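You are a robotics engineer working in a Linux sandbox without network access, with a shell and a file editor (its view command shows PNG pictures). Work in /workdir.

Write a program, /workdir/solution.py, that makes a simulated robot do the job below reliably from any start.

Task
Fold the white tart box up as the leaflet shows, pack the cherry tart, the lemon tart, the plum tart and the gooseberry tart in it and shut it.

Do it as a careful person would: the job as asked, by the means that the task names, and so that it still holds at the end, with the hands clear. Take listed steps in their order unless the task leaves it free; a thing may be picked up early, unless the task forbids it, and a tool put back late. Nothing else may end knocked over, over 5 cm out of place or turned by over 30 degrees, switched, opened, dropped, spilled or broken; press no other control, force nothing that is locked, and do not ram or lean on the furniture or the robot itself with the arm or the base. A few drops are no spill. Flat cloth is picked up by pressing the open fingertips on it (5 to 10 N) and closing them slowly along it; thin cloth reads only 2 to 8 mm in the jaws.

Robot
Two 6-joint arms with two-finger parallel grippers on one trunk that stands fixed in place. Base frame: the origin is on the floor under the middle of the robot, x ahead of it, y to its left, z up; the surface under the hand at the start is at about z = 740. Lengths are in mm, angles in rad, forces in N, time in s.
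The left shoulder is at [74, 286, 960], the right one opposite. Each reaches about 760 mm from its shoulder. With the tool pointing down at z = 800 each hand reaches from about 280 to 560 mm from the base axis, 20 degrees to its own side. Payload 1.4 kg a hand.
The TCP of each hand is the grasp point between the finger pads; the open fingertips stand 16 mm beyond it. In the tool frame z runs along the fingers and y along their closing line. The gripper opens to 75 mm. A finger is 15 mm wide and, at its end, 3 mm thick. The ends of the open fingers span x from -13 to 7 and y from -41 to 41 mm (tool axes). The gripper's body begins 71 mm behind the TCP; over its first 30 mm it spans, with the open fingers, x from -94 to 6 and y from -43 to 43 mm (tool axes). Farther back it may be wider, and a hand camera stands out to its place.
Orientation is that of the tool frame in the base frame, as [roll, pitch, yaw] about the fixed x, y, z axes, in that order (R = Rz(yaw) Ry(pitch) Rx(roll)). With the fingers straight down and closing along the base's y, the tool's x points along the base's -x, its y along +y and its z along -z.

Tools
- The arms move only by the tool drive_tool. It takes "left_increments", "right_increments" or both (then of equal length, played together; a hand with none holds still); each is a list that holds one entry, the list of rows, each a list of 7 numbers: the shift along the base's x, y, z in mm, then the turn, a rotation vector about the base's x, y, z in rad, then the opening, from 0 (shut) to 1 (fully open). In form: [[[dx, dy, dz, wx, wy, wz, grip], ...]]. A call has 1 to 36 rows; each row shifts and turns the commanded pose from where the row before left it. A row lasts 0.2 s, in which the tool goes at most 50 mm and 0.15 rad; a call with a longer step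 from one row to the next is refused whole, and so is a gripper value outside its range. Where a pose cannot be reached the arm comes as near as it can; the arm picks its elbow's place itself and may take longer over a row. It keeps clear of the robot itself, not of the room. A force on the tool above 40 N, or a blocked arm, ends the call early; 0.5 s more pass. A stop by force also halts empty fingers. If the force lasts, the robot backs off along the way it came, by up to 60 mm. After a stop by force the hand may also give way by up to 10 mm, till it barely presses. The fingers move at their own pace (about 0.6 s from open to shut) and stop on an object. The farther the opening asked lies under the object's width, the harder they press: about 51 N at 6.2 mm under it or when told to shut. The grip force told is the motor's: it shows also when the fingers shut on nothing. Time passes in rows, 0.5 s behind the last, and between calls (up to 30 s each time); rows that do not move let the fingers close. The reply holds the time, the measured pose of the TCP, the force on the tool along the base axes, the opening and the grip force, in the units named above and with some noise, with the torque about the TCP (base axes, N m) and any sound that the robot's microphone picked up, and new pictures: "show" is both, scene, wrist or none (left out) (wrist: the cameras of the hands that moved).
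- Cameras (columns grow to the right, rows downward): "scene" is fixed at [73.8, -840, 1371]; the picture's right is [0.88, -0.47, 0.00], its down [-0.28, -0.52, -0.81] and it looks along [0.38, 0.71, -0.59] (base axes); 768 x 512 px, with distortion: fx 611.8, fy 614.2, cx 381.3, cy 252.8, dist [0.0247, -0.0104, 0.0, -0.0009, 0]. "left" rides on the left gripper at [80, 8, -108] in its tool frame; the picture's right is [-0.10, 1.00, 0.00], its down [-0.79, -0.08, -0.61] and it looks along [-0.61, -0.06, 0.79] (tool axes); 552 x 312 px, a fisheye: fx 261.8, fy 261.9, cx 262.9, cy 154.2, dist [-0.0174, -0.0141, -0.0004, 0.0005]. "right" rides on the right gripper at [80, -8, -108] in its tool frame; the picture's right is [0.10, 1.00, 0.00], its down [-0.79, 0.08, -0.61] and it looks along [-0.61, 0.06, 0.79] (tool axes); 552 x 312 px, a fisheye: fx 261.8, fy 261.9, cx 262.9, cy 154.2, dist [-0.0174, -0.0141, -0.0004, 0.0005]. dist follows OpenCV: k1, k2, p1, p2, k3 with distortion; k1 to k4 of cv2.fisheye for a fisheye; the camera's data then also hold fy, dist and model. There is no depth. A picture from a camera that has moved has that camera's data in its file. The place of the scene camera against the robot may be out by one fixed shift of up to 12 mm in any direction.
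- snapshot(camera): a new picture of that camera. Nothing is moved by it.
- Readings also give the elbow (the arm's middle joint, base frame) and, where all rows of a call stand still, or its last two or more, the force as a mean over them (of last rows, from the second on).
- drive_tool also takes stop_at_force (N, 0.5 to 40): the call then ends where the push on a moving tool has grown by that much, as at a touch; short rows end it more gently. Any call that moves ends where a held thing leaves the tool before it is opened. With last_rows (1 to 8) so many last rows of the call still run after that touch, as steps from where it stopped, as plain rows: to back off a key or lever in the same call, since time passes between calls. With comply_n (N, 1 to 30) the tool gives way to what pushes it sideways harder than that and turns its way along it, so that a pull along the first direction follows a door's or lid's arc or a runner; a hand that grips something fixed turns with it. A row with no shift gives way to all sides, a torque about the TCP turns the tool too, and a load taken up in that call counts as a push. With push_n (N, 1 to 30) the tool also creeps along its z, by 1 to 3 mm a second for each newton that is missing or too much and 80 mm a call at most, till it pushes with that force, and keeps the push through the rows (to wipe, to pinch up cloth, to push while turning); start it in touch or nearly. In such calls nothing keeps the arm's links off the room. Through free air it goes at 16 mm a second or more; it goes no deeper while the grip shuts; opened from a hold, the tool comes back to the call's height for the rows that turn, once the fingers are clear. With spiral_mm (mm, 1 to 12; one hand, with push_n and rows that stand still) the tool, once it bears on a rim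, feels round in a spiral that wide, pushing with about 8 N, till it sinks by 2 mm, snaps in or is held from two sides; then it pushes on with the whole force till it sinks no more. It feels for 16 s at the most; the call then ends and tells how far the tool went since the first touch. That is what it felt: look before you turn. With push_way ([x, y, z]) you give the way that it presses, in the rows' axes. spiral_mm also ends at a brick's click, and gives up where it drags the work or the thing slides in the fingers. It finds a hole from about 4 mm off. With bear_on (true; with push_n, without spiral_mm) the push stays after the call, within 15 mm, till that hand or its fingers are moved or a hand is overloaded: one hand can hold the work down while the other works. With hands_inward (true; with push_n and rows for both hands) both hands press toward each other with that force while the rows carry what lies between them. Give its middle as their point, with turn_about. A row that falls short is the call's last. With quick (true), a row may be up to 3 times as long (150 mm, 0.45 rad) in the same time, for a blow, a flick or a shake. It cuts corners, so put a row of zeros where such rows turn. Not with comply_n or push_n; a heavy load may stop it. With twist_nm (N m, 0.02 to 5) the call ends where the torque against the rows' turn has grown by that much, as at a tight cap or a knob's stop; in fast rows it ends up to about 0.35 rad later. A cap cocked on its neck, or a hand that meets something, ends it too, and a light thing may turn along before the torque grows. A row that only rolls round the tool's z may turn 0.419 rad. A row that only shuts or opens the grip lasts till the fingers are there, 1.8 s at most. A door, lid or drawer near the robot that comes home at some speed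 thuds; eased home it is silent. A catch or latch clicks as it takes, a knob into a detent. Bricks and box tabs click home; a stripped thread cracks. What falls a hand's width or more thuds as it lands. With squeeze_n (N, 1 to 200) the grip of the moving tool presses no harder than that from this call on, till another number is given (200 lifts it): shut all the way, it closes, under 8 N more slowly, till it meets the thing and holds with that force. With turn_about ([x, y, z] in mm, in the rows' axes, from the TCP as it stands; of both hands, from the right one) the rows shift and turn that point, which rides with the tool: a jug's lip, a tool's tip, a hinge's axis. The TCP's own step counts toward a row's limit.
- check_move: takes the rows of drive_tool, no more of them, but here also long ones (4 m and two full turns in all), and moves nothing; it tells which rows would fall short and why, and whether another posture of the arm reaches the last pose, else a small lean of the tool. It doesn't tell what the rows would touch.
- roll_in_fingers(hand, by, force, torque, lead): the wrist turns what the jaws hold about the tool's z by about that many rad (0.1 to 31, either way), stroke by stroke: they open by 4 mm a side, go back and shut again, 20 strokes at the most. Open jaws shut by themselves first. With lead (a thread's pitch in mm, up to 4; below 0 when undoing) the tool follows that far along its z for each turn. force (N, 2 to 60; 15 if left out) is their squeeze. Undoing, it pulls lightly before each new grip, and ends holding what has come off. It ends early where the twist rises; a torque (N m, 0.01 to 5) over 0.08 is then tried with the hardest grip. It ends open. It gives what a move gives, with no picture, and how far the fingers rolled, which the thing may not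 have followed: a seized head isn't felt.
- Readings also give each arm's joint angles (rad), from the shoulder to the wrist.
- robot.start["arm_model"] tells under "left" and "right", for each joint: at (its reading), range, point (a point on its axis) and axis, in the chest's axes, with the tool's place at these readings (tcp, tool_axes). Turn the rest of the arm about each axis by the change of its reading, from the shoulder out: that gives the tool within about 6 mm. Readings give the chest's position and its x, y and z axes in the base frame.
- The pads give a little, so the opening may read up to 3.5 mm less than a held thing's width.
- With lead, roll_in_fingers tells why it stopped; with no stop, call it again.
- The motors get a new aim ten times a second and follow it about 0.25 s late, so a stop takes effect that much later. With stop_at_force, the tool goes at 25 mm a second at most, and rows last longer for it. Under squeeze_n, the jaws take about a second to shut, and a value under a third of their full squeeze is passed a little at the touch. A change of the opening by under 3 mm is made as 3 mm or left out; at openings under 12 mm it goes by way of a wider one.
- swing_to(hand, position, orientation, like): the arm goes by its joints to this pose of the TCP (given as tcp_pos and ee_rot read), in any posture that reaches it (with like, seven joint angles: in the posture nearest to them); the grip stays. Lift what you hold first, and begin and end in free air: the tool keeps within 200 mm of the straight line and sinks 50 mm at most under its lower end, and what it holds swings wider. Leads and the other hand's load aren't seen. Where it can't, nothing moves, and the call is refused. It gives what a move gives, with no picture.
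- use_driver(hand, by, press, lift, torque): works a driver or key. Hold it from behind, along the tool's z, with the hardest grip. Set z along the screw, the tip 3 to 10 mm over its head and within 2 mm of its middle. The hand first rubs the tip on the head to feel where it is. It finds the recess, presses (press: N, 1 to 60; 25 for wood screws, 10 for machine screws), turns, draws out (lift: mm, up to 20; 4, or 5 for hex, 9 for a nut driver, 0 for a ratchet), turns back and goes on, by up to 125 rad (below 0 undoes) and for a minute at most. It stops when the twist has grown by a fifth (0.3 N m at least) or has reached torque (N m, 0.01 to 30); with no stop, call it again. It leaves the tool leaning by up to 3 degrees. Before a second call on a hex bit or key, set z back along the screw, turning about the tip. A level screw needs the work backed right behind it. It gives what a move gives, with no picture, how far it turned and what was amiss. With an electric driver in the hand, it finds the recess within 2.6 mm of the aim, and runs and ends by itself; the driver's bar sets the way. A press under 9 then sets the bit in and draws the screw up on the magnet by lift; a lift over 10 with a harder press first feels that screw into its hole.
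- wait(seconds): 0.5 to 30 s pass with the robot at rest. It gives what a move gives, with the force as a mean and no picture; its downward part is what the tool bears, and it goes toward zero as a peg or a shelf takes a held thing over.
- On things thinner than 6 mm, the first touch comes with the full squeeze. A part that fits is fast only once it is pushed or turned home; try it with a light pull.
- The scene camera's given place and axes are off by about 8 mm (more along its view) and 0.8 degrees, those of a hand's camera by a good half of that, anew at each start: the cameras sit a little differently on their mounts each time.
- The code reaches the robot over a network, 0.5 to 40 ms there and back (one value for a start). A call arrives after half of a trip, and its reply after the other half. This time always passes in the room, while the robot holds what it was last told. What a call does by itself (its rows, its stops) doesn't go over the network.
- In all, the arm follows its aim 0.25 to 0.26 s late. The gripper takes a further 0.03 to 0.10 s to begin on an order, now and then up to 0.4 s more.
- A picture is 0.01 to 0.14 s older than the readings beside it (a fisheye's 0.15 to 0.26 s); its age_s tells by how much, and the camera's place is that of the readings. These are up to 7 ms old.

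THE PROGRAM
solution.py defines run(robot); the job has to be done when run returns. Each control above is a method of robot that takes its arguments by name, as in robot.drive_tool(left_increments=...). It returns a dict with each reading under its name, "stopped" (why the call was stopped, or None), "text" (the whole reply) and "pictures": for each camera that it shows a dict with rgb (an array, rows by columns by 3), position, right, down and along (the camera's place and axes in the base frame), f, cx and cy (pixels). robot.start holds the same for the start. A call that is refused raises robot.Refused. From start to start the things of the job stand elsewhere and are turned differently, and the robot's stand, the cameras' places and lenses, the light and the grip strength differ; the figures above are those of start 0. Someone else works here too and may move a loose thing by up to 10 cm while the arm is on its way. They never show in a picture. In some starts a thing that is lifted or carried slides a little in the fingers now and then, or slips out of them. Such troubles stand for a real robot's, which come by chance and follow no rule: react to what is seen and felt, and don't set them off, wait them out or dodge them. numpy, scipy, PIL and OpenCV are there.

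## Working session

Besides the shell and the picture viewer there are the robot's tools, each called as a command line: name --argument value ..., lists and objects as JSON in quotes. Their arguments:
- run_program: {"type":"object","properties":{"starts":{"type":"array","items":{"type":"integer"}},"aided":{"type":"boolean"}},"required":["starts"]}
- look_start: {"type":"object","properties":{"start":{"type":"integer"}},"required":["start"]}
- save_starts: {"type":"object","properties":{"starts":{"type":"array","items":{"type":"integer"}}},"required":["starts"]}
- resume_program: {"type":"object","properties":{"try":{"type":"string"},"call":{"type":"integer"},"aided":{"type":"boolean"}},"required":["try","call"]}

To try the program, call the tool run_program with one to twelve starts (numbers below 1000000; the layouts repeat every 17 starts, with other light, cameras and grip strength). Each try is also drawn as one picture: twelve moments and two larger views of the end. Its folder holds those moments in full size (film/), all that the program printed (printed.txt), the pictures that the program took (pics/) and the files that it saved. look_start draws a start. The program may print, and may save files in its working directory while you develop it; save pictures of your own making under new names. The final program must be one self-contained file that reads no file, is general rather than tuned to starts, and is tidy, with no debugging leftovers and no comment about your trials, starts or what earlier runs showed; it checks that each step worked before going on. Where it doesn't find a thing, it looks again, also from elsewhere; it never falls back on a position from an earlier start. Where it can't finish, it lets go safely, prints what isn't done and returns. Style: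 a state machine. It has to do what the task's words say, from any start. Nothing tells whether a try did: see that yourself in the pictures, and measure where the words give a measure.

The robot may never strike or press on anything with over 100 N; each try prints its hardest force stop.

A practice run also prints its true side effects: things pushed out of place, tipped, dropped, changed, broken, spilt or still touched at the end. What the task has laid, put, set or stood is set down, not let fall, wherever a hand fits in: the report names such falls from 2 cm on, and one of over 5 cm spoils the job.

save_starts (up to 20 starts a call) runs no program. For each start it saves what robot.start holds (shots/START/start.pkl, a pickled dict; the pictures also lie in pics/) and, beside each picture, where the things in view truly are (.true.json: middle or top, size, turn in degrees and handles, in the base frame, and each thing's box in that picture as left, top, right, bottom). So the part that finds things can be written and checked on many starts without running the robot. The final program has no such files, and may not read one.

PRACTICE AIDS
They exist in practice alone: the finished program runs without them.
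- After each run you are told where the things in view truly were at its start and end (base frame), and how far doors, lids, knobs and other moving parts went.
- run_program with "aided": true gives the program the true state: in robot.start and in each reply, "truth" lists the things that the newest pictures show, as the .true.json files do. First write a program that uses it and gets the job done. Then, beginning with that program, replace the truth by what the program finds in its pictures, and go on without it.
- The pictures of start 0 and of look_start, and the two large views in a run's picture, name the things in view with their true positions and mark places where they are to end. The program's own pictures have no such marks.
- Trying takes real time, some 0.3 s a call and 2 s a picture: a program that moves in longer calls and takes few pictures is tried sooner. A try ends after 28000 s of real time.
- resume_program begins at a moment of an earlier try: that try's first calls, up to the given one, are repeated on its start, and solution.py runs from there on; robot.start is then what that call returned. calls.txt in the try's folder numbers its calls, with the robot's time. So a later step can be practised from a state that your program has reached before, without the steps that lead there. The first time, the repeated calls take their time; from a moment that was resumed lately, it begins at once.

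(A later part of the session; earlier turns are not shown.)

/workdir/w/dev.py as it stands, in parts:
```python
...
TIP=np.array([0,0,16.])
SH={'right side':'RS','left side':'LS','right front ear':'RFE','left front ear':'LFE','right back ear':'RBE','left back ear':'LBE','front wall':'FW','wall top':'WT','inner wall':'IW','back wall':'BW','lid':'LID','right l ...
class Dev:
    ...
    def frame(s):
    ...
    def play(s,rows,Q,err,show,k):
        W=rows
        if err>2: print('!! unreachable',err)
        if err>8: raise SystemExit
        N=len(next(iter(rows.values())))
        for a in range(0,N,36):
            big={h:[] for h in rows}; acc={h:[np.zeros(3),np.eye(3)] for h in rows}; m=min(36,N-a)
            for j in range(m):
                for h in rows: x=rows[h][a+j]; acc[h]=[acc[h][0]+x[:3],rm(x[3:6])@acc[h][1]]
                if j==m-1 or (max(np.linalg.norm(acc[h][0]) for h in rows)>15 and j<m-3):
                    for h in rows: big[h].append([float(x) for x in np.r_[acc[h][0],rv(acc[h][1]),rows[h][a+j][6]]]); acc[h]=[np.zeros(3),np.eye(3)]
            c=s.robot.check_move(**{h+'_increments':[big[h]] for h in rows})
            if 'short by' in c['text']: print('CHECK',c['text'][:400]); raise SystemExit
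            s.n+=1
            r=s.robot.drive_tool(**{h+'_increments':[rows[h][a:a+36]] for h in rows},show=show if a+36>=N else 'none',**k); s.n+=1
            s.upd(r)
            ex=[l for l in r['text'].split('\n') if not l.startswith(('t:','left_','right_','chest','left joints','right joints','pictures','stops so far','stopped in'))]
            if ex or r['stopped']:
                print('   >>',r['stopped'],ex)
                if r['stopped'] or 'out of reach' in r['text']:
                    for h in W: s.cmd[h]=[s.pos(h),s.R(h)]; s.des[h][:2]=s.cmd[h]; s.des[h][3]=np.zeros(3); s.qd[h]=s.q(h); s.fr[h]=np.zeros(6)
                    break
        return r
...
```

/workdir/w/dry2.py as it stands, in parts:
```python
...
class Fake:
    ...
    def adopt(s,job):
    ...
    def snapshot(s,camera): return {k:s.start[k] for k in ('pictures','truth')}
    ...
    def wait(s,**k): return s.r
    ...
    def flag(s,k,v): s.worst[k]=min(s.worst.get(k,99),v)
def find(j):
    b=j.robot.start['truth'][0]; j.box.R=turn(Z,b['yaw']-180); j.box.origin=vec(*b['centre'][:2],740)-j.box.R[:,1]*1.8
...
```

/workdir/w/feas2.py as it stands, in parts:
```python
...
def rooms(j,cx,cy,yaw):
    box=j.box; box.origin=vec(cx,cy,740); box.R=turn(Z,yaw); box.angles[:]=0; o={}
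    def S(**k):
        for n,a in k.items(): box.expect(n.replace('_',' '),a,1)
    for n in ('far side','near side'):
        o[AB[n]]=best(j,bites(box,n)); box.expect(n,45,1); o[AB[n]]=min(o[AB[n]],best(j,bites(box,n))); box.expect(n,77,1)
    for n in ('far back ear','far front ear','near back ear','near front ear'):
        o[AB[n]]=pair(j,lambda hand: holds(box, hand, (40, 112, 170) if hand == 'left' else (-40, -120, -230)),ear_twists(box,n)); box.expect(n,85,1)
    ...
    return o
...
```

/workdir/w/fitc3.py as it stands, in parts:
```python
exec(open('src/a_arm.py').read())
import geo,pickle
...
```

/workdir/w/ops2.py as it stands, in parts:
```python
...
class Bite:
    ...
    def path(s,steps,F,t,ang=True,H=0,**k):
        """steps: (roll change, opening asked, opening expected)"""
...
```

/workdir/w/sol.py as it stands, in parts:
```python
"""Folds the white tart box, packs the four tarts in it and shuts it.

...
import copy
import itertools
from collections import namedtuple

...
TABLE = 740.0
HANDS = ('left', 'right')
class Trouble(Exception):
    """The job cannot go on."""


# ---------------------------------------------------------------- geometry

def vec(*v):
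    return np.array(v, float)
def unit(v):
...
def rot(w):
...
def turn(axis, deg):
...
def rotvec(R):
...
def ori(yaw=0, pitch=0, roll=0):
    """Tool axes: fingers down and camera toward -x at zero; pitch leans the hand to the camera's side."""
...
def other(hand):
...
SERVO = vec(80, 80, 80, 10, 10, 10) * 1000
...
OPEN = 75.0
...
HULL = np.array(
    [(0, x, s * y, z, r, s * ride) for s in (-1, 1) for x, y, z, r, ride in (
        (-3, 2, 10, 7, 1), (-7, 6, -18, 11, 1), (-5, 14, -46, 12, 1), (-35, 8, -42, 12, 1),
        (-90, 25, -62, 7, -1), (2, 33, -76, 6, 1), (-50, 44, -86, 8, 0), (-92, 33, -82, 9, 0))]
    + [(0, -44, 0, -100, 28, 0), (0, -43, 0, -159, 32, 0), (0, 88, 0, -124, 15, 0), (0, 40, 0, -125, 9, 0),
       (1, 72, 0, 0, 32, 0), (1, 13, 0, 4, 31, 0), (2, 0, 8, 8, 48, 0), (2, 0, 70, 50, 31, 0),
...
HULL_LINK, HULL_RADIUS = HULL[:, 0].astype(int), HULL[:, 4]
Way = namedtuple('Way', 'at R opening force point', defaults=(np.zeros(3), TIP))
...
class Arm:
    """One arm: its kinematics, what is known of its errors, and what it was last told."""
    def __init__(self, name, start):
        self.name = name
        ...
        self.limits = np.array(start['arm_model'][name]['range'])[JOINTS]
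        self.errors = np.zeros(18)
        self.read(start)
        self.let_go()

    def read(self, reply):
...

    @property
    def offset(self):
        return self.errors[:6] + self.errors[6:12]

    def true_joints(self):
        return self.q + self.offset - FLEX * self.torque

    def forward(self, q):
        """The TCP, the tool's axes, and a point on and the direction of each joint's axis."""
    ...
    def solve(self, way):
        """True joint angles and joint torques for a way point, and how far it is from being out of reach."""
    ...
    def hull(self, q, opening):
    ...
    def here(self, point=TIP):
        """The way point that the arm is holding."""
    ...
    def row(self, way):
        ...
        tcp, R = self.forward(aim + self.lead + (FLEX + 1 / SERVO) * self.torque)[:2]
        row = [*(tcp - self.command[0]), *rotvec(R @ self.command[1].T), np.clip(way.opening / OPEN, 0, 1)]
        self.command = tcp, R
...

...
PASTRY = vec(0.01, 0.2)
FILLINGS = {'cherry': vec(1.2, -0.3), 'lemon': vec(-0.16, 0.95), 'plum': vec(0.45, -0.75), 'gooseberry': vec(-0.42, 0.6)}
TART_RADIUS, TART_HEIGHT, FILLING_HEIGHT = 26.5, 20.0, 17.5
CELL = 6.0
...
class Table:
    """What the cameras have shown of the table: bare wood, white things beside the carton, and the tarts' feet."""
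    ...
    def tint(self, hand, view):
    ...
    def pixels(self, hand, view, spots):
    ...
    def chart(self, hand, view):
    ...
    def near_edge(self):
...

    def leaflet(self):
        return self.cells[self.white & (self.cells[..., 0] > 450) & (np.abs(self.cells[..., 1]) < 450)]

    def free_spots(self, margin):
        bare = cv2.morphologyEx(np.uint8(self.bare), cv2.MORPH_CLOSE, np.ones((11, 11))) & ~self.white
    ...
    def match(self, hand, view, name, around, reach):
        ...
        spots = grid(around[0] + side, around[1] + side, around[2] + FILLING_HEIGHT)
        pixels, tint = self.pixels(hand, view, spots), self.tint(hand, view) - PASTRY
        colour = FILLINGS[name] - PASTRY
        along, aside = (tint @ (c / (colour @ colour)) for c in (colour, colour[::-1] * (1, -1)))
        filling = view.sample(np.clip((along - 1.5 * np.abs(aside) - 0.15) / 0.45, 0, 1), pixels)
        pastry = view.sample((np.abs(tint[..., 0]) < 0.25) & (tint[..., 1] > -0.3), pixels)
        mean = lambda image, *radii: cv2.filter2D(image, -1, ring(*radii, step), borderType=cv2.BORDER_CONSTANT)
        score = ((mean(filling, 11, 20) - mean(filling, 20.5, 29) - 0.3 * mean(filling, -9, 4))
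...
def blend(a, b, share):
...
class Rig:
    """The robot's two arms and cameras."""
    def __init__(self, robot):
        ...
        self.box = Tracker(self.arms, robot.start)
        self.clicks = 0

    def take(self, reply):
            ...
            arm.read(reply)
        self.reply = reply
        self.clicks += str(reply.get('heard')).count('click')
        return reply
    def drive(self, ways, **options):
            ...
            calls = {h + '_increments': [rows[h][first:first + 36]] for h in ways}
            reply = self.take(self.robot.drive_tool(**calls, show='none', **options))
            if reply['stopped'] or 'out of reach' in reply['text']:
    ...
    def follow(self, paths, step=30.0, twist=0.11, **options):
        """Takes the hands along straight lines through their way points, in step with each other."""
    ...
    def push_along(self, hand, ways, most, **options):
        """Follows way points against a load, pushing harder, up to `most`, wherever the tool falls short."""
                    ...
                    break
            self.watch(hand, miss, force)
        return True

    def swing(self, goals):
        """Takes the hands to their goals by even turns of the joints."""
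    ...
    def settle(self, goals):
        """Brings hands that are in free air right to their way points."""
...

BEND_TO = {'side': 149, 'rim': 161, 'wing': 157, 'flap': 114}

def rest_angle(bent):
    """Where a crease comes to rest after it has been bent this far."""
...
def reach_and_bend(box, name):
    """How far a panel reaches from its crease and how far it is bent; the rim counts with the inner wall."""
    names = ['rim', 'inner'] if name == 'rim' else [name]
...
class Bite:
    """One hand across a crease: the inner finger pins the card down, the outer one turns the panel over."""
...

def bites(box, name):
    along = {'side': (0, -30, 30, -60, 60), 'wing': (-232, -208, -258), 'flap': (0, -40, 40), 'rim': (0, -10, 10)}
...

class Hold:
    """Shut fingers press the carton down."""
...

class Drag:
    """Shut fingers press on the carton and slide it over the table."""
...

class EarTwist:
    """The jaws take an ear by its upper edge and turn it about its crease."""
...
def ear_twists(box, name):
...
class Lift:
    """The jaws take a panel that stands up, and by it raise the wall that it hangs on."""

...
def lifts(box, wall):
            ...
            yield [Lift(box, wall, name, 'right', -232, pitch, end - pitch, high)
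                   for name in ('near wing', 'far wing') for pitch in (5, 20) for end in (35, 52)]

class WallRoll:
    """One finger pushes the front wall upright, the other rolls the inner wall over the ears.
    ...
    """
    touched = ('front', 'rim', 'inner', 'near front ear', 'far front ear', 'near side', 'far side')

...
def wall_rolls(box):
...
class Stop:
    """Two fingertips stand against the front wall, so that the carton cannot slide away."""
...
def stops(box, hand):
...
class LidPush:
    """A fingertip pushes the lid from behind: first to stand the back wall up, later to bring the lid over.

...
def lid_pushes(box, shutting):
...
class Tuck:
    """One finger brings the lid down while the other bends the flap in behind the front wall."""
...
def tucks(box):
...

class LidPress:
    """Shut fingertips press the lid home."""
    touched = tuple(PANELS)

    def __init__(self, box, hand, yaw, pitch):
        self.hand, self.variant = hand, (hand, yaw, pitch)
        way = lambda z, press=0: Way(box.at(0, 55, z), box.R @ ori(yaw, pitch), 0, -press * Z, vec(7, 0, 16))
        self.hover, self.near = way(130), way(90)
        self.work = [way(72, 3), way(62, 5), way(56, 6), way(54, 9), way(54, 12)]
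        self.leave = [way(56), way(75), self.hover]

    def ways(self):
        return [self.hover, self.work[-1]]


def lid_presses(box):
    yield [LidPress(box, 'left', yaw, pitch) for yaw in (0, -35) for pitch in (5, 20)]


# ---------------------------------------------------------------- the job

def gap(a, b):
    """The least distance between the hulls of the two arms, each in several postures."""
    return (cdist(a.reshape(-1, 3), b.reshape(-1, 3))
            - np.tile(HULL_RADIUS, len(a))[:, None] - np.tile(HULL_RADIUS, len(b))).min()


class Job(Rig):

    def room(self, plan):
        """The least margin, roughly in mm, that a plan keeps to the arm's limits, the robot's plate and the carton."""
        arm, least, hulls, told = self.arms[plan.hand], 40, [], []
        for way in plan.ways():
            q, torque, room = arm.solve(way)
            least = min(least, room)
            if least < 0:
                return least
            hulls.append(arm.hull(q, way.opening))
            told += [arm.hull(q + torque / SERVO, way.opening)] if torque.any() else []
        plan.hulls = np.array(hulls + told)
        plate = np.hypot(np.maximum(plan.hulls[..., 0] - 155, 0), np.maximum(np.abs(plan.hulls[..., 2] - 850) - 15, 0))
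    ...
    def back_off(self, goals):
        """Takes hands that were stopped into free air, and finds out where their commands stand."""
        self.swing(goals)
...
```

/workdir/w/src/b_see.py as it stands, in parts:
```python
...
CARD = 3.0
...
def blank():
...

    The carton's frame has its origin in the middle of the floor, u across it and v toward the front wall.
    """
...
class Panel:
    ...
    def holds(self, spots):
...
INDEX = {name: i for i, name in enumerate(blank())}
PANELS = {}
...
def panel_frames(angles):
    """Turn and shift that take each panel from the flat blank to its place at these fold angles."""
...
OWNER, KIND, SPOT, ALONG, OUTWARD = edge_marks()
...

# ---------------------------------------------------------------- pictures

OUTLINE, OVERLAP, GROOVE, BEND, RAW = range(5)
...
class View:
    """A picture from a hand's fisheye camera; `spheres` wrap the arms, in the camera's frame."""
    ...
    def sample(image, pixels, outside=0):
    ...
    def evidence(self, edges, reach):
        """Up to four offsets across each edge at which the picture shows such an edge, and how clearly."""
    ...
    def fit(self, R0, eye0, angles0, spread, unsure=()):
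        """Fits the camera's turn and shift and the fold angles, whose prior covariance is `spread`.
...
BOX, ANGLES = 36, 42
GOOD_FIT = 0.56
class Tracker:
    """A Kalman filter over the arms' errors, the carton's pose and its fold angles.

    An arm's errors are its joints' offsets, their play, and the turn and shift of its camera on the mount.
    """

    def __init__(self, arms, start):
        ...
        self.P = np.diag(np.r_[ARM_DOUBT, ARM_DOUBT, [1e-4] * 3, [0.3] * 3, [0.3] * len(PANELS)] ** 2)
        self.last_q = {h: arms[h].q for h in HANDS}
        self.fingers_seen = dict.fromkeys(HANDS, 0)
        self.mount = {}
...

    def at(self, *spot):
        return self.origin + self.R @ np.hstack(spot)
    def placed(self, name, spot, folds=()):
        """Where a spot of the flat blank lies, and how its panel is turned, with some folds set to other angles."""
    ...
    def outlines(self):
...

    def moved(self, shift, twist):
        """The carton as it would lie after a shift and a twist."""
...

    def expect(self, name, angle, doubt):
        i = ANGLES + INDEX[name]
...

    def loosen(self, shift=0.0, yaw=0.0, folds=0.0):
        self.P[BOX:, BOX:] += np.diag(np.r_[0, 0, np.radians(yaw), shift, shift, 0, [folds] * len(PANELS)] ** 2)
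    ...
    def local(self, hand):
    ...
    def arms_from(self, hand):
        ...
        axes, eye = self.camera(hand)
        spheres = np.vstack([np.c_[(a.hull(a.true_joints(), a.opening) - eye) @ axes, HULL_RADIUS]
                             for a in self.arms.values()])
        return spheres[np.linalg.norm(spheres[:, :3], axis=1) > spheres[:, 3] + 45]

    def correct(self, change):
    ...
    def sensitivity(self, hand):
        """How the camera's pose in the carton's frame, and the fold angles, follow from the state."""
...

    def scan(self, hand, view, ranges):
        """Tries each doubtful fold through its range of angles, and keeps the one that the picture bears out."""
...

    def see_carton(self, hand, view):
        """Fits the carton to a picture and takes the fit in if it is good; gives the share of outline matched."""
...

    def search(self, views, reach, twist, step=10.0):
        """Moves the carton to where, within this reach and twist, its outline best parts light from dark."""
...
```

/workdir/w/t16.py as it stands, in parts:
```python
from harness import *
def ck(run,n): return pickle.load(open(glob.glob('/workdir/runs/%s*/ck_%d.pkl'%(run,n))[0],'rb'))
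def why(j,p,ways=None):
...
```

View /workdir/w/m.png

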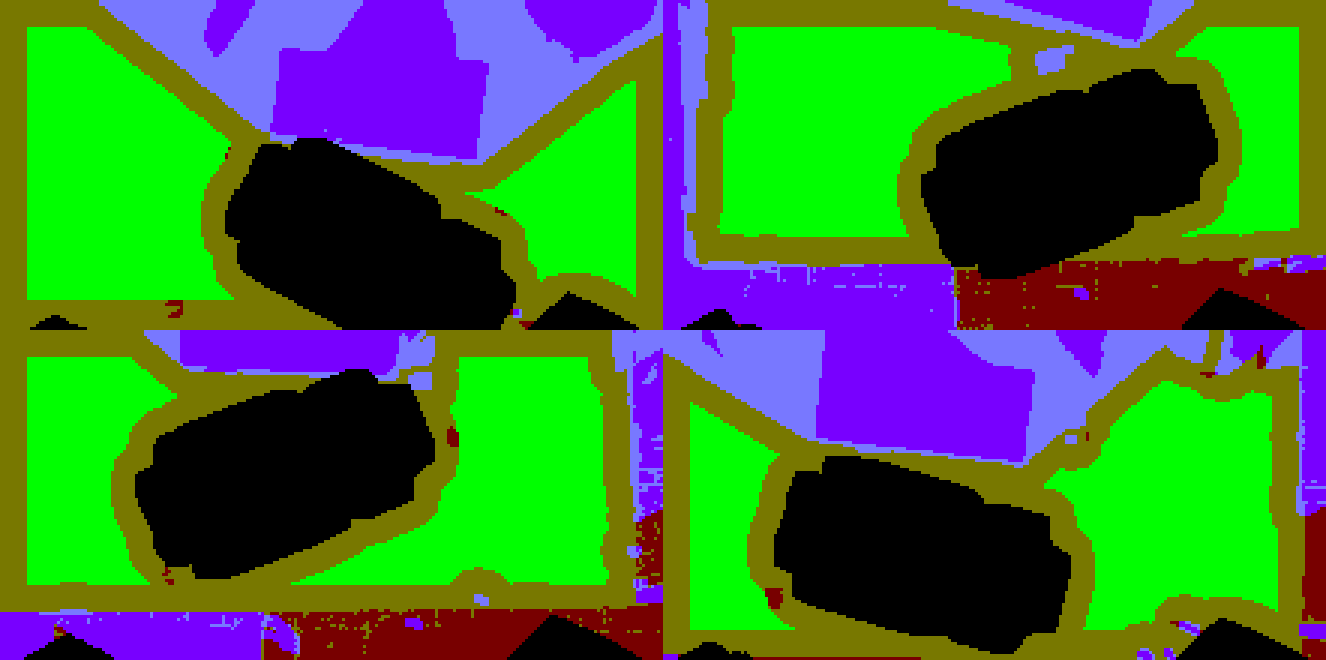

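```bash
cd /workdir/w; cp -r src src_old1; python - <<'E'
def sub(p,a,b):
    s=open(p).read(); assert s.count(a)==1,(p,a,s.count(a)); open(p,'w').write(s.replace(a,b))
def cut(p,a,b,new=''):
    s=open(p).read(); i=s.index(a); k=s.index(b,i) if b else len(s); open(p,'w').write(s[:i]+new+s[k:])
p='src/a_arm.py'
sub(p,'''    """The job cannot go on."""
''','''    """The job cannot go on."""


class Upset(Exception):
    """Things are not as the step in hand took them to be."""
''')
sub(p,"        self.errors = np.zeros(18)\n","        self.errors = np.zeros(18)\n        self.holding = None\n")
sub(p,"np.clip(way.opening / OPEN, 0, 1)]","0 if self.holding else np.clip(way.opening / OPEN, 0, 1)]")

p='src/b_see.py'
sub(p,"        self.last_q = {h: arms[h].q for h in HANDS}\n","        self.ranges, self.guesses = {}, []\n        self.last_q = {h: arms[h].q for h in HANDS}\n")
sub(p,'''    An arm's errors are its joints' offsets, their play, and the turn and shift of its camera on the mount.
''','''    An arm's errors are its joints' offsets, their play, and the turn and shift of its camera on the mount.
    What a step left open waits for the next picture: `ranges` of single folds, and `guesses` at several together.
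''')
sub(p,'''    def at(self, *spot):''','''    @property
    def yaw(self):
        return np.degrees(np.arctan2(self.R[1, 0], self.R[0, 0]))

    def at(self, *spot):''')
sub(p,'''    def moved(self, shift, twist):''','''    def marks(self):
        R, t = panel_frames(self.angles)
        return self.origin + (np.einsum('nij,nj->ni', R[OWNER], SPOT) + t[OWNER]) @ self.R.T

    def moved(self, shift, twist):''')
cut(p,"    def expect(self","    def loosen",'''    def expect(self, name, angle, doubt, between=None):
        i = ANGLES + INDEX[name]
        self.angles[INDEX[name]] = angle
        self.P[i] = self.P[:, i] = 0
        self.P[i, i] = doubt ** 2
        if between:
            self.ranges[name] = between

''')
cut(p,"        spheres = np.vstack([np.c_[(a.hull","        return spheres[np",'''        spheres = [np.c_[a.hull(a.true_joints(), a.opening), HULL_RADIUS] for a in self.arms.values()]
        spheres += [np.r_[a.forward(a.true_joints())[0] - 8 * Z, 33] for a in self.arms.values() if a.holding]
        spheres = np.vstack(spheres)
        spheres[:, :3] = (spheres[:, :3] - eye) @ axes
''')
cut(p,"    def scan(self","    def search",'''    def scan(self, hand, view):
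        """Tries each doubtful fold through its range of angles, and keeps the one that the picture bears out."""
        H = self.sensitivity(hand)
        R, eye = self.local(hand)
        y = view.fit(R, eye, self.angles, H @ self.P @ H.T, unsure=[INDEX[name] for name in self.ranges])[0]
        R, eye = rot(y[:3]) @ R, eye + y[3:6]
        for name, (low, high) in self.ranges.items():
            i, angles, scores = INDEX[name], self.angles + y[6:], {}
            for angles[i] in np.arange(low, high + 1, 3.0):
                edges = view.edges(R, eye, angles)
                offset, clarity = view.evidence(edges, 6)
                match = (clarity * np.exp(-0.5 * (offset / 2.5) ** 2)).max(1)
                scores[angles[i]] = np.where(edges.look == OUTLINE, match - 0.5, (match - 0.3) / 2).sum()
            self.expect(name, max(scores, key=scores.get), 3)

    def trial(self, hand, view, guess):
        """Fits the carton to a picture; gives the share of its edges that match, and the new state and covariance."""
        for name, (angle, doubt) in guess.items():
            self.expect(name, angle, doubt)
        if self.ranges:
            self.scan(hand, view)
        H = self.sensitivity(hand)
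        S = H @ self.P @ H.T
        y, info, edges, matched = view.fit(*self.local(hand), self.angles, S)
        faint = (edges.look != OUTLINE) | (view.sample(view.card, edges.pixel + 4 * edges.normal) > 0.5)
        worth = edges.worth * np.where(faint, 0.5, 1) * (edges.look != GROOVE)
        ways = [worth * (np.abs(ALONG[edges.mark, k]) > 0.6) for k in (0, 1)]
        gain = self.P @ H.T @ np.linalg.inv(S)
        P = self.P - gain @ (S - np.linalg.inv(np.linalg.inv(S) + info)) @ gain.T
        return min((w @ matched + 1.2) / (w.sum() + 3) for w in ways), self.angles.copy(), gain @ y, (P + P.T) / 2

    def see_carton(self, hand, view):
        """Takes in the best fit of the carton to a picture, if it is good enough."""
        before, trials = (self.angles, self.P), []
        for guess in self.guesses or [{}]:
            self.angles, self.P = (a.copy() for a in before)
            trials.append(self.trial(hand, view, guess))
        share, self.angles, change, self.P = max(trials, key=lambda trial: trial[0])
        if share < GOOD_FIT:
            self.angles, self.P = before
            return False
        self.correct(change)
        self.ranges, self.guesses = {}, []
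        return True

''')

p='src/b_table.py'
cut(p,"    def leaflet(self)","    def free_spots",'''    def from_leaflet(self, spots):
        """How far spots are from the leaflet, which leans back from its foot."""
        foot = self.white & ~self.bare & (self.cells[..., 0] > 450) & (np.abs(self.cells[..., 1]) < 450)
        away = cv2.distanceTransform(np.uint8(~foot), cv2.DIST_L2, 5) * CELL
        below = (spots - self.cells[0, 0]) @ np.array([[0, 1], [1, 0], [0, -0.4]]) / CELL
        return View.sample(away, below.reshape(1, -1, 2), 500).reshape(spots.shape[:-1])

''')
cut(p,"        pixels, tint = self.pixels(hand, view, spots), self.tint(hand, view) - PASTRY","        pastry = view",'''        pixels, tint = self.pixels(hand, view, spots), self.tint(hand, view) - PASTRY
        colour = FILLINGS[name] - PASTRY
        along, aside = (tint @ (c / (colour @ colour)) for c in (colour, colour[::-1] * (1, -1)))
        nearest = tint @ unit(colour) >= np.max([tint @ unit(c - PASTRY) for c in FILLINGS.values()], 0)
        filling = view.sample(nearest * np.clip((along - 1.2 * np.abs(aside) - 0.15) / 0.45, 0, 1), pixels)
''')
sub(p,"vec(-0.42, 0.6)}","vec(-0.43, 0.72)}")
sub(p,"vec(-0.16, 0.95)","vec(-0.15, 1.0)")

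p='src/c_move.py'
sub(p,"            self.watch(hand, miss, force)\n","")
sub(p,"        self.clicks = 0\n","        self.table = Table(self.box)\n        self.clicks = 0\n")
sub(p,"        self.reply = reply\n","")

p='src/d_plan.py'
cut(p,"class Drag:","class EarTwist",'''class Carry:
    """The jaws take a side wall by its upper edge and slide the whole carton to another place."""

    def __init__(self, box, goal, name, hand, along, flip, pitch):
        self.hand, self.variant = hand, (name, hand, along, flip, pitch)
        side = PANELS[name]
        self.touched = tuple(PANELS)

        def way(share, opening, out=0.0):
            twin = box.moved(share * (goal - box.origin), -share * box.yaw)
            at, R = twin.placed(name, (114 + out) * side.out + along * Y)
            return Way(at, R @ turn(side.axis, -90) @ ori(90 + flip, pitch), opening, point=np.zeros(3))

        self.hover, self.near = way(0, OPEN, 70), way(0, 30)
        self.take = [way(0, 0)] * 6
        self.work = [way(share, 0) for share in np.linspace(0, 1, 5)[1:]]
        self.leave = [way(1, 30)] * 3 + [way(1, 30, 45), way(1, OPEN, 70)]

    def ways(self):
        return [self.hover, self.near] + self.work + self.leave[-1:]


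def carries(box, goal):
    sides = [name for name in SIDES if box[name] > 55]
    for places in ((15,), (-15, 45)):
        yield [Carry(box, goal, *variant) for variant in itertools.product(sides, HANDS, places, (0, 180), (-15, 0, 15, 30))]


''')
sub(p,"BEND_TO = {","SIDES = ('far side', 'near side')\nEARS = ('far back ear', 'far front ear', 'near back ear', 'near front ear')\nWINGS = ('far wing', 'near wing')\nBEND_TO = {")
cut(p,"def bites(box","class Hold",'''def bites(box, names):
    along = {'side': (0, -30, 30, -60, 60), 'wing': (-232, -208, -258), 'flap': (0, -40, 40), 'rim': (0, -10, 10)}
    pitches = lambda name: (-5, 5) if reach_and_bend(box, name)[1] < 7 else (-5, 5, -20, 20)
    for most in (38, 33, 29):
        yield [Bite(box, name, *variant, most) for name in names
               for variant in itertools.product(HANDS, along[name.split()[-1]], (0, 180), pitches(name))]


''')
cut(p,"class LidPress",None,'''class LidPress:
    """Shut fingertips press the lid home."""
    touched = tuple(PANELS)

    def __init__(self, box, hand, yaw, pitch):
        self.hand, self.variant = hand, (hand, yaw, pitch)
        way = lambda z, press=0: Way(box.at(0, 55, z), box.R @ ori(yaw, pitch), 0, -press * Z, vec(7, 0, 16))
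        self.hover, self.near = way(150)._replace(opening=OPEN), way(90)
        self.work = [way(72, 3), way(62, 4), way(55, 4)]
        self.leave = [way(56), way(75), way(110), self.hover]

    def ways(self):
        return [self.hover, self.work[-1]]


def lid_presses(box):
    yield [LidPress(box, 'left', yaw, pitch) for yaw in (0, -35) for pitch in (5, 20)]


GRIP = vec(-3, 0, 0)
SLOTS = [vec(u, v, CARD) for v in (-38, 26) for u in (33, -33)]


class Grasp:
    """The jaws stand on both sides of a tart's rim, to take it or to set it down."""
    touched = ()

    def __init__(self, foot, name, hand, yaw, pitch, opening, grip=GRIP):
        self.foot, self.tart, self.hand, self.variant = foot, name, hand, (name, hand, yaw, pitch, opening)
        R = ori(yaw, pitch)
        way = lambda up, back=0: Way(foot + (TART_HEIGHT + up) * Z - back * R[:, 2], R, opening, point=grip)
        boxed = opening < OPEN
        self.hover, self.near, self.down = way(50 + 20 * boxed, 50), way(36 + 32 * boxed), way(0)

    def ways(self):
        return [self.hover, self.near, blend(self.near, self.down, 0.7), self.down]


def grasps(foot, name, arm, pitch, opening, headings=(0, -25, 25, -50, 50, -90, 90)):
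    """Grasps whose heading is told from the line between the arm's root and the tart."""
    x, y, _ = foot - arm.root
    return [Grasp(foot, name, arm.name, np.degrees(np.arctan2(y, x)) + heading, pitch, opening) for heading in headings]


def boxed_grasps(box, foot, name, arm, pitch):
    return [Grasp(foot, name, arm.name, box.yaw + yaw + more, pitch, 64) for yaw in (45, -45, 135, -135)
            for more in (0, -15, 15)]
''')
E
cat > src/e_job.py <<'E'


# ---------------------------------------------------------------- planning and looking

def gap(a, b):
    """The least distance between the hulls of the two arms, each in several postures."""
    return (cdist(a.reshape(-1, 3), b.reshape(-1, 3))
            - np.tile(HULL_RADIUS, len(a))[:, None] - np.tile(HULL_RADIUS, len(b))).min()


TRAVEL_HEIGHTS = (110, 165, 220, 275)
CARTON_LOOKOUTS = ((400, 190), (340, 230), (440, 170))
TABLE_LOOKOUTS = ((350, 200, -10, -20), (450, 380, 0, 20), (400, 230, -10, 0), (350, 420, 15, -20), (380, 300, -25, 10))


class Worker(Rig):
    """Chooses among plans, travels between them, and looks for the carton and the tarts."""

    def __init__(self, robot):
        super().__init__(robot)
        self.carton_seen = False
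        self.cramped = False
        self.packed = {}

    def tarts(self):
        """The feet of all tarts whose place is known."""
        return {**self.table.tarts, **{name: self.box.at(spot) for name, spot in self.packed.items()}}

    def clearance(self, arm, hulls, touched=(), tart=None):
        """The least distance from an arm in these postures to the robot, the leaflet, the tarts and the carton."""
        x, y, z = np.moveaxis(hulls, -1, 0)
        beyond = lambda *parts: np.linalg.norm(np.maximum(parts, 0), axis=0)
        gaps = [beyond(x - 155, np.abs(z - 850) - 15), self.table.from_leaflet(hulls) + 15,
                beyond(np.hypot(x - arm.root[0], y - arm.root[1]) - 62, 860 - z) + 99 * (HULL_LINK > 0),
                z - TABLE + 99 * (HULL[:, 5] != 0) + 8]
        gaps += [beyond(np.hypot(x - foot[0], y - foot[1]) - TART_RADIUS, z - foot[2] - TART_HEIGHT) + 6
                 for name, foot in self.tarts().items() if name != tart]
        return min((np.array(gaps) - HULL_RADIUS).min(), self.box.gap(hulls, touched))

    def room(self, plan):
        """The least margin, roughly in mm, that a plan keeps to the arm's limits and to what is around."""
        arm, least, hulls, told = self.arms[plan.hand], 40, [], []
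        for way in plan.ways():
            q, torque, room = arm.solve(way)
            least = min(least, room)
            if least < 0:
                return least
            hulls.append(arm.hull(q, way.opening))
            told += [arm.hull(q + torque / SERVO, way.opening)] if torque.any() else []
        plan.hulls = np.array(hulls + told)
        plate = np.hypot(np.maximum(plan.hulls[..., 0] - 155, 0), np.maximum(np.abs(plan.hulls[..., 2] - 850) - 15, 0))
        return min(least, (plate - HULL_RADIUS).min(),
                   self.clearance(arm, np.array(hulls), plan.touched, getattr(plan, 'tart', None)))

    def ranked(self, plans):
        return sorted((x for x in ((self.room(p), p) for p in plans) if x[0] > 0), key=lambda x: -x[0])

    def accept(self, options, enough):
        """The best option of the first group that has one with room enough, or else the best of all."""
        most, best = 0, None
        for group in options:
            most, best = max([(most, best)] + list(group), key=lambda x: x[0])
            if most > enough:
                break
        if not best:
            self.cramped = True
            raise Upset
        return best

    def choose(self, groups, enough=12):
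        return self.accept((self.ranked(group) for group in groups), enough)

    def choose_pair(self, helpers, groups, enough=12):
        """Plans for a helping hand and a working hand that leave room for each other."""
        helping = functools.cache(lambda hand: self.ranked(helpers(hand)))
        return self.accept(([(min(room, spare, gap(helper.hulls, plan.hulls)), (helper, plan))
                             for room, plan in self.ranked(group)[:6] for spare, helper in helping(other(plan.hand))]
                            for group in groups), enough)

    def above(self, hand, way, height):
        """The way point lifted to a height, and drawn back as far as the arm needs for that."""
        way = way._replace(at=way.at + Z * max(0, TABLE + height - way.at[2]), force=np.zeros(3))
        inward = unit((self.arms[hand].root - way.at) * (1, 1, 0))
        for back, lean in sorted(itertools.product(range(0, 130, 10), range(0, 41, 4)), key=lambda x: x[0] + 3 * x[1]):
            drawn = way._replace(at=way.at + back * inward, R=turn(np.cross(Z, inward), lean) @ way.R)
            if self.arms[hand].solve(drawn)[2] > 6:
                return drawn
        return way

    def passage(self, hand, start, goal):
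        """The two ends of a swing that is high enough to clear the carton."""
        arm, options = self.arms[hand], []
        for height in TRAVEL_HEIGHTS:
            ends = [self.above(hand, way, height) for way in (start, goal)]
            hulls = [arm.hull(q, OPEN) for q in np.linspace(*(arm.solve(way)[0] for way in ends), 14)]
            options.append((self.box.gap(np.array(hulls), ()), ends))
            if options[-1][0] > 32:
                break
        return max(options, key=lambda x: x[0])[1]

    def go(self, goals):
        now = {h: self.arms[h].here(goals[h].point) for h in goals}
        if any(np.linalg.norm(now[h].at - g.at) > 45 or np.linalg.norm(rotvec(now[h].R @ g.R.T)) > 0.5
               for h, g in goals.items()):
            ends = {h: self.passage(h, now[h], g) for h, g in goals.items()}
            self.follow({h: [ends[h][0]] for h in goals})
            self.swing({h: ends[h][1] for h in goals})
        self.follow({h: [g, g] for h, g in goals.items()})

    def park(self, hand):
        arm = self.arms[hand]
        if arm.tcp[2] < 950 or arm.tcp[1] * arm.side < 350:
            self.go({hand: Way(vec(290, 400 * arm.side, 960), ori(0, 10), OPEN)})

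    def withdraw(self):
        """Lifts the hands off whatever they are at."""
        self.follow({h: [self.above(h, arm.here(), 110)] for h, arm in self.arms.items()}, squeeze_n=self.squeeze())

    def squeeze(self):
        return TART_SQUEEZE if any(arm.holding for arm in self.arms.values()) else 200

    def back_off(self, goals):
        """Takes hands that were stopped into free air, and finds out where their commands stand."""
        self.swing(goals)
        self.settle(goals)

    def lookout(self, hand, x, y, yaw, pitch):
        arm = self.arms[hand]
        for height in (200, 250, 300):
            way = self.above(hand, Way(vec(x, y, TABLE), ori(yaw * arm.side, pitch), OPEN), height)
            if self.box.gap(arm.hull(arm.solve(way)[0], OPEN)[None], ()) > 60:
                break
        return way

    def look(self, hand):
        """Takes a picture and finds the carton in it; upsets the step if it is not about where it was thought to be."""
        box, view = self.box, self.view(hand)
        before = copy.copy(box)
        if not box.see_carton(hand, view):
            box.search({hand: view}, 70, 16)
            if not box.see_carton(hand, view):
                box.origin, box.R = before.origin, before.R
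                self.carton_seen = False
        if not self.carton_seen or np.linalg.norm(box.origin - before.origin) > 30 or abs(box.yaw - before.yaw) > 10:
            raise Upset
        return view

    def survey(self, reach, twist):
        """Finds the carton anew, from high up and with both cameras."""
        box = self.box
        for x, y in CARTON_LOOKOUTS:
            self.go({h: self.lookout(h, x, box.at(0, -60, 0)[1] + y * a.side, -10, 0) for h, a in self.arms.items()})
            views, before = {h: self.view(h) for h in HANDS}, copy.copy(box)
            box.search(views, reach, twist)
            self.carton_seen = any([box.see_carton(h, views[h]) for h in HANDS])
            if self.carton_seen:
                return
            box.origin, box.R = before.origin, before.R
        raise Trouble('the carton is not to be seen')

    def find_tarts(self, chart=False):
        """Looks over the table from more and more places, until all tarts that are not packed have been seen."""
        table, best = self.table, {}
        wanted = [name for name in FILLINGS if name not in self.packed]
        for count, (x, y, yaw, pitch) in enumerate(TABLE_LOOKOUTS):
            self.go({h: self.lookout(h, x, y * a.side, yaw, pitch) for h, a in self.arms.items()})
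            for hand in HANDS:
                view = self.view(hand)
                if chart:
                    table.chart(hand, view)
                for name in wanted:
                    foot, score = table.match(hand, view, name, vec(480, 0, TABLE), 620)
                    if score > best.get(name, (0.4,))[0]:
                        best[name] = score, foot
            if count >= 2 * chart and len(best) == len(wanted) and min(score for score, _ in best.values()) > 0.65:
                break
        table.tarts = {name: foot for name, (_, foot) in best.items()}

    def spot_tart(self, hand, name):
        """Finds a tart near its known place in a new picture; gives how far it was from there."""
        table, view = self.table, self.view(hand)
        before = table.tarts.pop(name)
        foot, score = table.match(hand, view, name, before, 130)
        if score < 0.45:
            raise Upset
        table.tarts[name] = foot
        return np.linalg.norm(foot - before)

    def in_carton(self, foot):
        return np.abs((foot - self.box.origin) @ self.box.R)[:2].max() < 75

    def count_packed(self, hand, view):
        """Notes which tarts stand in their slots, and where the others in the carton are."""
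        for name in FILLINGS:
            foot, score = self.table.match(hand, view, name, self.box.at(0, 0, CARD), 75)
            if score > 0.5 and self.in_carton(foot):
                spot = (foot - self.box.origin) @ self.box.R
                self.packed.pop(name, None)
                self.table.tarts[name] = foot
                if cdist([spot], SLOTS).min() < 9:
                    self.packed[name] = spot
                    del self.table.tarts[name]
E
cat > src/f_steps.py <<'E'


# ---------------------------------------------------------------- the steps

TART_SQUEEZE = 4
LOCKED = {'front': (90, 2), 'rim': (81, 2), 'inner': (99, 2), 'near side': (89, 2), 'far side': (89, 2),
          'near front ear': (90, 2), 'far front ear': (90, 2)}


class Folder(Worker):
    """The steps of the job. Each makes one attempt, and tells whether the step is seen to be done."""

    def __init__(self, robot):
        super().__init__(robot)
        self.goal = None
        self.bite = None

    def find_things(self):
        box = self.box
        self.survey(200, 44)
        for hand, v in (('right', -150), ('left', 20)):
            self.park(other(hand))
            for yaw, height in ((25, 110), (-15, 60)):
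                way = Way(box.at(-30, v, height), box.R @ ori(yaw * self.arms[hand].side, 10), OPEN)
                self.go({hand: self.above(hand, way, height)})
                box.see_carton(hand, self.view(hand))
        self.find_tarts(chart=True)
        self.goal = min((vec(x, y, TABLE) for x in range(358, 403, 11) for y in range(-25, 36, 15)), key=self.drawback)
        return True

    def sweep(self, goal):
        """The carton's edges on its way to a place, where it stands square to the robot."""
        box = self.box
        return np.array([box.moved(k * (goal - box.origin), -k * box.yaw).marks() for k in np.linspace(0, 1, 12)])

    def in_the_way(self, goal):
        sweep = self.sweep(goal)
        away = lambda foot: np.linalg.norm(sweep - foot, axis=2).min(1) - TART_RADIUS
        return [name for name, foot in self.table.tarts.items()
                if not self.in_carton(foot) and (away(foot)[-1] < 30 or away(foot)[2:].min() < 8)]

    def drawback(self, goal):
        """What speaks against working at a place: the arms' reach, the table's edge, the leaflet and the tarts."""
        return (abs(goal[0] - 380) / 15 + abs(goal[1] - 5) / 30 + max(0, self.table.near_edge() + 80 - goal[0]) / 5
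                + max(0, 50 - self.table.from_leaflet(self.sweep(goal)[-1]).min()) / 8 + len(self.in_the_way(goal)))

    def misplaced(self):
        off = np.linalg.norm((self.goal - self.box.origin)[:2]) + 2.5 * abs(self.box.yaw)
        return off > (8 if self.cramped else 42) or bool(self.cramped and self.in_the_way(self.goal))

    def move_carton(self):
        """Sets aside a tart that is in the way or, once none is, slides the carton to its place."""
        box = self.box
        for name in self.in_the_way(self.goal)[:1]:
            return self.move_tart(name, self.asides)
        plan = self.choose(carries(box, self.goal))
        hand = plan.hand
        self.park(other(hand))
        self.go({hand: plan.hover})
        self.look(hand)
        plan = Carry(box, self.goal, *plan.variant)
        self.follow({hand: [plan.hover, blend(plan.near, plan.hover, 0.6)]})
        self.settle({hand: plan.near})
        self.follow({hand: plan.take + plan.work}, step=10, twist=0.04, squeeze_n=28)
        self.settle({hand: plan.work[-1]})
        self.follow({hand: plan.leave}, step=15, squeeze_n=200)
        box.origin, box.R = self.goal + (box.origin[2] - TABLE) * Z, turn(Z, -box.yaw) @ box.R
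        box.loosen(shift=8, yaw=4, folds=1)
        self.cramped = False
        self.look(hand)

    def crease(self, names, wanted):
        """Bites a panel over, unless it already stands up by itself."""
        box, plan = self.box, self.bite
        plan = Bite(box, plan.name, *plan.variant) if plan and plan.name in names else None
        if not plan or self.room(plan) < 12:
            plan = self.choose(bites(box, [plan.name] if plan else names))
        self.bite, name, hand = plan, plan.name, plan.hand
        self.park(other(hand))
        self.go({hand: plan.hover})
        self.look(hand)
        start = reach_and_bend(box, name)[1]
        if start > wanted:
            return True
        plan = Bite(box, name, *plan.variant)
        if self.room(plan) < 0:
            return False
        self.follow({hand: [plan.hover]})
        self.settle({hand: plan.near})
        bent = self.follow({hand: plan.land}, step=8) and self.follow({hand: plan.work}, step=8, squeeze_n=plan.squeeze)
        if bent and (plan.reached > 120 or name == 'rim'):
            self.robot.wait(seconds=25)
        if not (bent and self.follow({hand: plan.leave}, step=10, squeeze_n=200)):
            self.back_off({hand: plan.leave[-1]})
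        box.loosen(shift=5, yaw=2, folds=0.5)
        rest = max(start, rest_angle(plan.reached))
        if name == 'rim':
            box.expect('rim', 0.1 * rest, 3)
            box.expect('inner', 0.9 * rest, 8, (-3, 0.9 * rest + 18))
        else:
            box.expect(name, rest, 10, (max(start - 6, 0), rest + 18))
        return False

    def raise_side(self, name):
        return self.box[name] > 74 and not self.box.ranges or self.crease([name], 74)

    def team_up(self, helpers, groups):
        """One hand presses the carton down, and the other looks at it from where its work begins."""
        hold, plan = self.choose_pair(helpers, groups)
        self.park(plan.hand)
        self.go({hold.hand: hold.hover})
        self.look(hold.hand)
        hold = Hold(self.box, *hold.variant)
        self.follow({hold.hand: [hold.hover, hold.near]})
        self.follow({hold.hand: [hold.press._replace(force=-4 * Z), hold.press]}, step=6)
        self.go({plan.hand: plan.hover})
        return hold, plan

    def release(self, hold):
        self.follow({hold.hand: [hold.near._replace(at=hold.press.at), hold.near, hold.hover]}, step=20)

    def fold_ear(self, name):
        box = self.box
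        if box[name] > 70 and not box.ranges:
            return True
        places = {'left': (40, 112, 170), 'right': (-40, -120, -230)}
        hold, plan = self.team_up(lambda hand: holds(box, hand, places[hand]), ear_twists(box, name))
        hand = plan.hand
        self.look(hand)
        plan = EarTwist(box, name, *plan.variant)
        self.follow({hand: [plan.hover, plan.near._replace(at=plan.near.at + 30 * Z)]})
        self.settle({hand: plan.near})
        self.follow({hand: plan.take + plan.work}, step=10, squeeze_n=28)
        self.robot.wait(seconds=20)
        self.follow({hand: plan.leave}, step=12, squeeze_n=200)
        self.release(hold)
        box.loosen(shift=3, yaw=1.5, folds=1)
        box.expect(name, 85, 10, (0, 110))
        self.look(hand)
        return box[name] > 70

    def lift(self, wall, wanted):
        box = self.box
        if box[wall] > wanted:
            return True
        places = (-30, -50) if wall == 'front' else (20, 35)
        hold, plan = self.team_up(lambda hand: holds(box, hand, places, 15), lifts(box, wall))
        name, hand = plan.variant[:2]
        self.look(hand)
        plan = Lift(box, wall, *plan.variant)
        self.follow({hand: [plan.hover, blend(plan.near, plan.hover, 0.55)]})
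        self.settle({hand: plan.near})
        self.follow({hand: plan.take + plan.work}, step=10, squeeze_n=28)
        self.robot.wait(seconds=15)
        self.follow({hand: plan.leave}, step=12, squeeze_n=200)
        self.release(hold)
        box.loosen(shift=3, yaw=1.5, folds=2)
        box.expect(wall, plan.rest, 8, (0, 48))
        box.expect(name, box[name], 8, (box[name] - 24, box[name] + 9))
        self.look(hand)
        return box[wall] > wanted

    def lock_front(self):
        box = self.box
        if box['front'] > 80:
            return True
        hold, plan = self.team_up(lambda hand: holds(box, hand, (-30, -50), 17), wall_rolls(box))
        hand = plan.hand
        self.look(hand)
        plan = WallRoll(box, *plan.variant)
        self.follow({hand: [plan.hover._replace(opening=45)] * 2})
        self.settle({hand: plan.near})
        self.clicks = 0
        going = (self.push_along(hand, plan.roll, 16, squeeze_n=28)
                 and self.follow({hand: plan.pinch}, step=8, squeeze_n=28)
                 and self.follow({hand: [plan.tilt] + plan.press[:2]}, step=8, twist=0.06))
        for press, squeeze in ((1, 9), (2, 9), (2, 5), (2, 30), (2, 4)):
            if going and self.clicks < 2:
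                going = self.follow({hand: [plan.press[press]] * 4}, squeeze_n=squeeze)
        if not (going and self.follow({hand: plan.leave}, step=12, squeeze_n=200)):
            self.back_off({hand: plan.leave[-1]})
        self.release(hold)
        box.loosen(shift=3, yaw=1.5, folds=1)
        box.guesses = [LOCKED] + [{'front': (front, 7), 'rim': (rim, 8), 'inner': (inner, 10)}
                                  for front in (42, 56, 70) for rim, inner in ((15, 60), (40, 60))]
        self.look(hand)
        return box['front'] > 80

    def raise_lid(self):
        box = self.box
        if box['back'] > 34:
            return True
        hold, plan = self.team_up(lambda hand: [h for h in holds(box, hand, (45,), 15) if abs(h.variant[4]) > 20],
                                  lid_pushes(box, False))
        plan = LidPush(box, False, *plan.variant)
        self.follow({plan.hand: [plan.hover, plan.near] + plan.work + [plan.home]}, step=12)
        self.robot.wait(seconds=25)
        self.follow({plan.hand: plan.leave}, step=15)
        self.release(hold)
        box.loosen(shift=3, yaw=1.5, folds=1)
        box.guesses = [{'back': (back, 7), 'lid': (lid, 7)} for back, lid in ((44, 18), (54, 18), (32, 10), (18, 0))]
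        self.park(plan.hand)
        self.view_inside()
        return box['back'] > 34

    def view_inside(self):
        self.park('right')
        self.go({'left': self.above('left', Way(self.box.at(10, 30, 0), self.box.R @ ori(-60, 0), OPEN), 135)})
        self.count_packed('left', self.look('left'))

    def asides(self, name, arm, pitch):
        """Ways to set a tart down on bare table, off the carton's path and apart from the other tarts."""
        foot, spots = self.table.tarts[name], self.table.free_spots(50)[::7]
        others = [at for key, at in self.table.tarts.items() if key != name] + [arm.root]
        spots = spots[(cdist(spots, self.sweep(self.goal)[:, ::4].reshape(-1, 3)).min(1) > TART_RADIUS + 55)
                      & (cdist(spots, others).min(1) > 105)]
        reach = np.linalg.norm((spots - arm.root)[:, :2], axis=1)
        cost = np.linalg.norm(spots - foot, axis=1) + 2 * np.maximum(np.abs(reach - 380 - 3 * pitch) - 70, 0)
        return [plan for spot in spots[np.argsort(cost)[:30:6]] for plan in grasps(spot, name, arm, pitch, OPEN, (0,))]

    def slots(self, name, arm, pitch):
        """Ways to set a tart down in a slot that no other tart is in."""
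        others = [foot for key, foot in self.tarts().items() if key != name] + [arm.root]
        feet = [foot for foot in map(self.box.at, SLOTS) if cdist([foot], others).min() > 2 * TART_RADIUS + 1]
        return [plan for foot in feet for plan in boxed_grasps(self.box, foot, name, arm, pitch)]

    def tart_moves(self, name, places):
        """Pairs of a grasp and a way to set the tart down, with the hand as upright as its reach allows."""
        foot = self.table.tarts[name]
        arm = self.arms['left' if foot[1] > self.box.origin[1] else 'right']
        for pitch in (5, 18, -12, 30, 40, 50, 58):
            takes = self.ranked(boxed_grasps(self.box, foot, name, arm, pitch) if self.in_carton(foot)
                                else grasps(foot, name, arm, pitch, OPEN))
            puts = self.ranked(places(name, arm, pitch)) if takes else []
            yield [(min(takes[0][0], room), (takes[0][1], put)) for room, put in puts[:1]]

    def move_tart(self, name, places):
        take, put = self.choose_tart_move(name, places)
        hand, arm, tarts = take.hand, self.arms[take.hand], self.table.tarts
        self.park(other(hand))
        self.go({hand: take.hover})
        if self.spot_tart(hand, name) > 25:
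            return
        take = Grasp(tarts[name], *take.variant)
        self.settle({hand: take.near})
        if take.variant[3] < 35 and self.spot_tart(hand, name) > 12:
            return
        take = Grasp(tarts[name], *take.variant)
        self.follow({hand: [take.near]})
        self.settle({hand: take.down})
        arm.holding = name
        self.follow({hand: [take.down] * 12}, squeeze_n=TART_SQUEEZE)
        del tarts[name]
        self.follow({hand: [take.near]}, step=12)
        self.check_grip(arm)
        self.set_down(put, places)

    def choose_tart_move(self, name, places):
        return self.accept(self.tart_moves(name, places), 14)

    def check_grip(self, arm):
        if abs(arm.opening - 2 * TART_RADIUS) > 9:
            arm.holding = None
            self.follow({arm.name: [arm.here()._replace(opening=OPEN)] * 4}, squeeze_n=200)
            raise Upset

    def set_down(self, put, places):
        box, name, hand, arm = self.box, put.tart, put.hand, self.arms[put.hand]
        boxed, spot = self.in_carton(put.foot), (put.foot - box.origin) @ box.R
        self.go({hand: put.hover})
        self.check_grip(arm)
        view = self.look(hand) if boxed else self.view(hand)
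        put = Grasp(box.at(spot) if boxed else put.foot, *put.variant, self.grip_point(hand, view))
        self.follow({hand: [put.hover]})
        self.settle({hand: put.near})
        self.check_grip(arm)
        self.settle({hand: put.down._replace(at=put.down.at + 6 * Z)})
        self.follow({hand: [put.down] * 3}, step=3)
        arm.holding = None
        self.follow({hand: [put.down] * 4})
        self.follow({hand: [put.near, put.hover]}, step=15, squeeze_n=200)
        self.table.tarts[name] = put.foot
        if boxed:
            self.view_inside()
        else:
            self.spot_tart(hand, name)

    def grip_point(self, hand, view):
        """Where the middle of the held tart's top is in the tool's frame."""
        arm = self.arms[hand]
        tcp, R = arm.forward(arm.true_joints())[:2]
        found = [(*self.table.match(hand, view, arm.holding, tcp + R @ GRIP - (TART_HEIGHT + sunk) * Z, 24), sunk)
                 for sunk in (0, 4, 8, -4)]
        foot, score, _ = max(found, key=lambda x: x[1] - abs(x[2]) / 200)
        return (foot + TART_HEIGHT * Z - tcp) @ R if score > 0.5 else GRIP

    def pack(self):
        loose = [name for name in FILLINGS if name not in self.packed]
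        if any(name not in self.table.tarts for name in loose):
            self.view_inside()
            if any(name not in self.tarts() for name in loose):
                self.find_tarts()
        elif loose:
            reach = lambda foot: 1e4 * self.in_carton(foot) + min(np.linalg.norm(foot - a.root) for a in self.arms.values())
            self.move_tart(max(loose, key=lambda name: reach(self.table.tarts[name])), self.slots)
        return len(self.packed) == len(FILLINGS)

    def shut(self):
        box = self.box
        if box['lid'] > 74:
            return True
        stop, push = self.choose_pair(lambda hand: stops(box, hand), lid_pushes(box, True))
        tuck = self.choose(tucks(box))
        self.go({stop.hand: stop.hover})
        self.look(stop.hand)
        stop, push, tuck = Stop(box, *stop.variant), LidPush(box, True, *push.variant), Tuck(box, *tuck.variant)
        self.follow({stop.hand: [stop.hover, stop.near]})
        self.settle({stop.hand: stop.press})
        self.go({push.hand: push.hover})
        self.follow({push.hand: [push.near] + push.work[:4]}, step=12)
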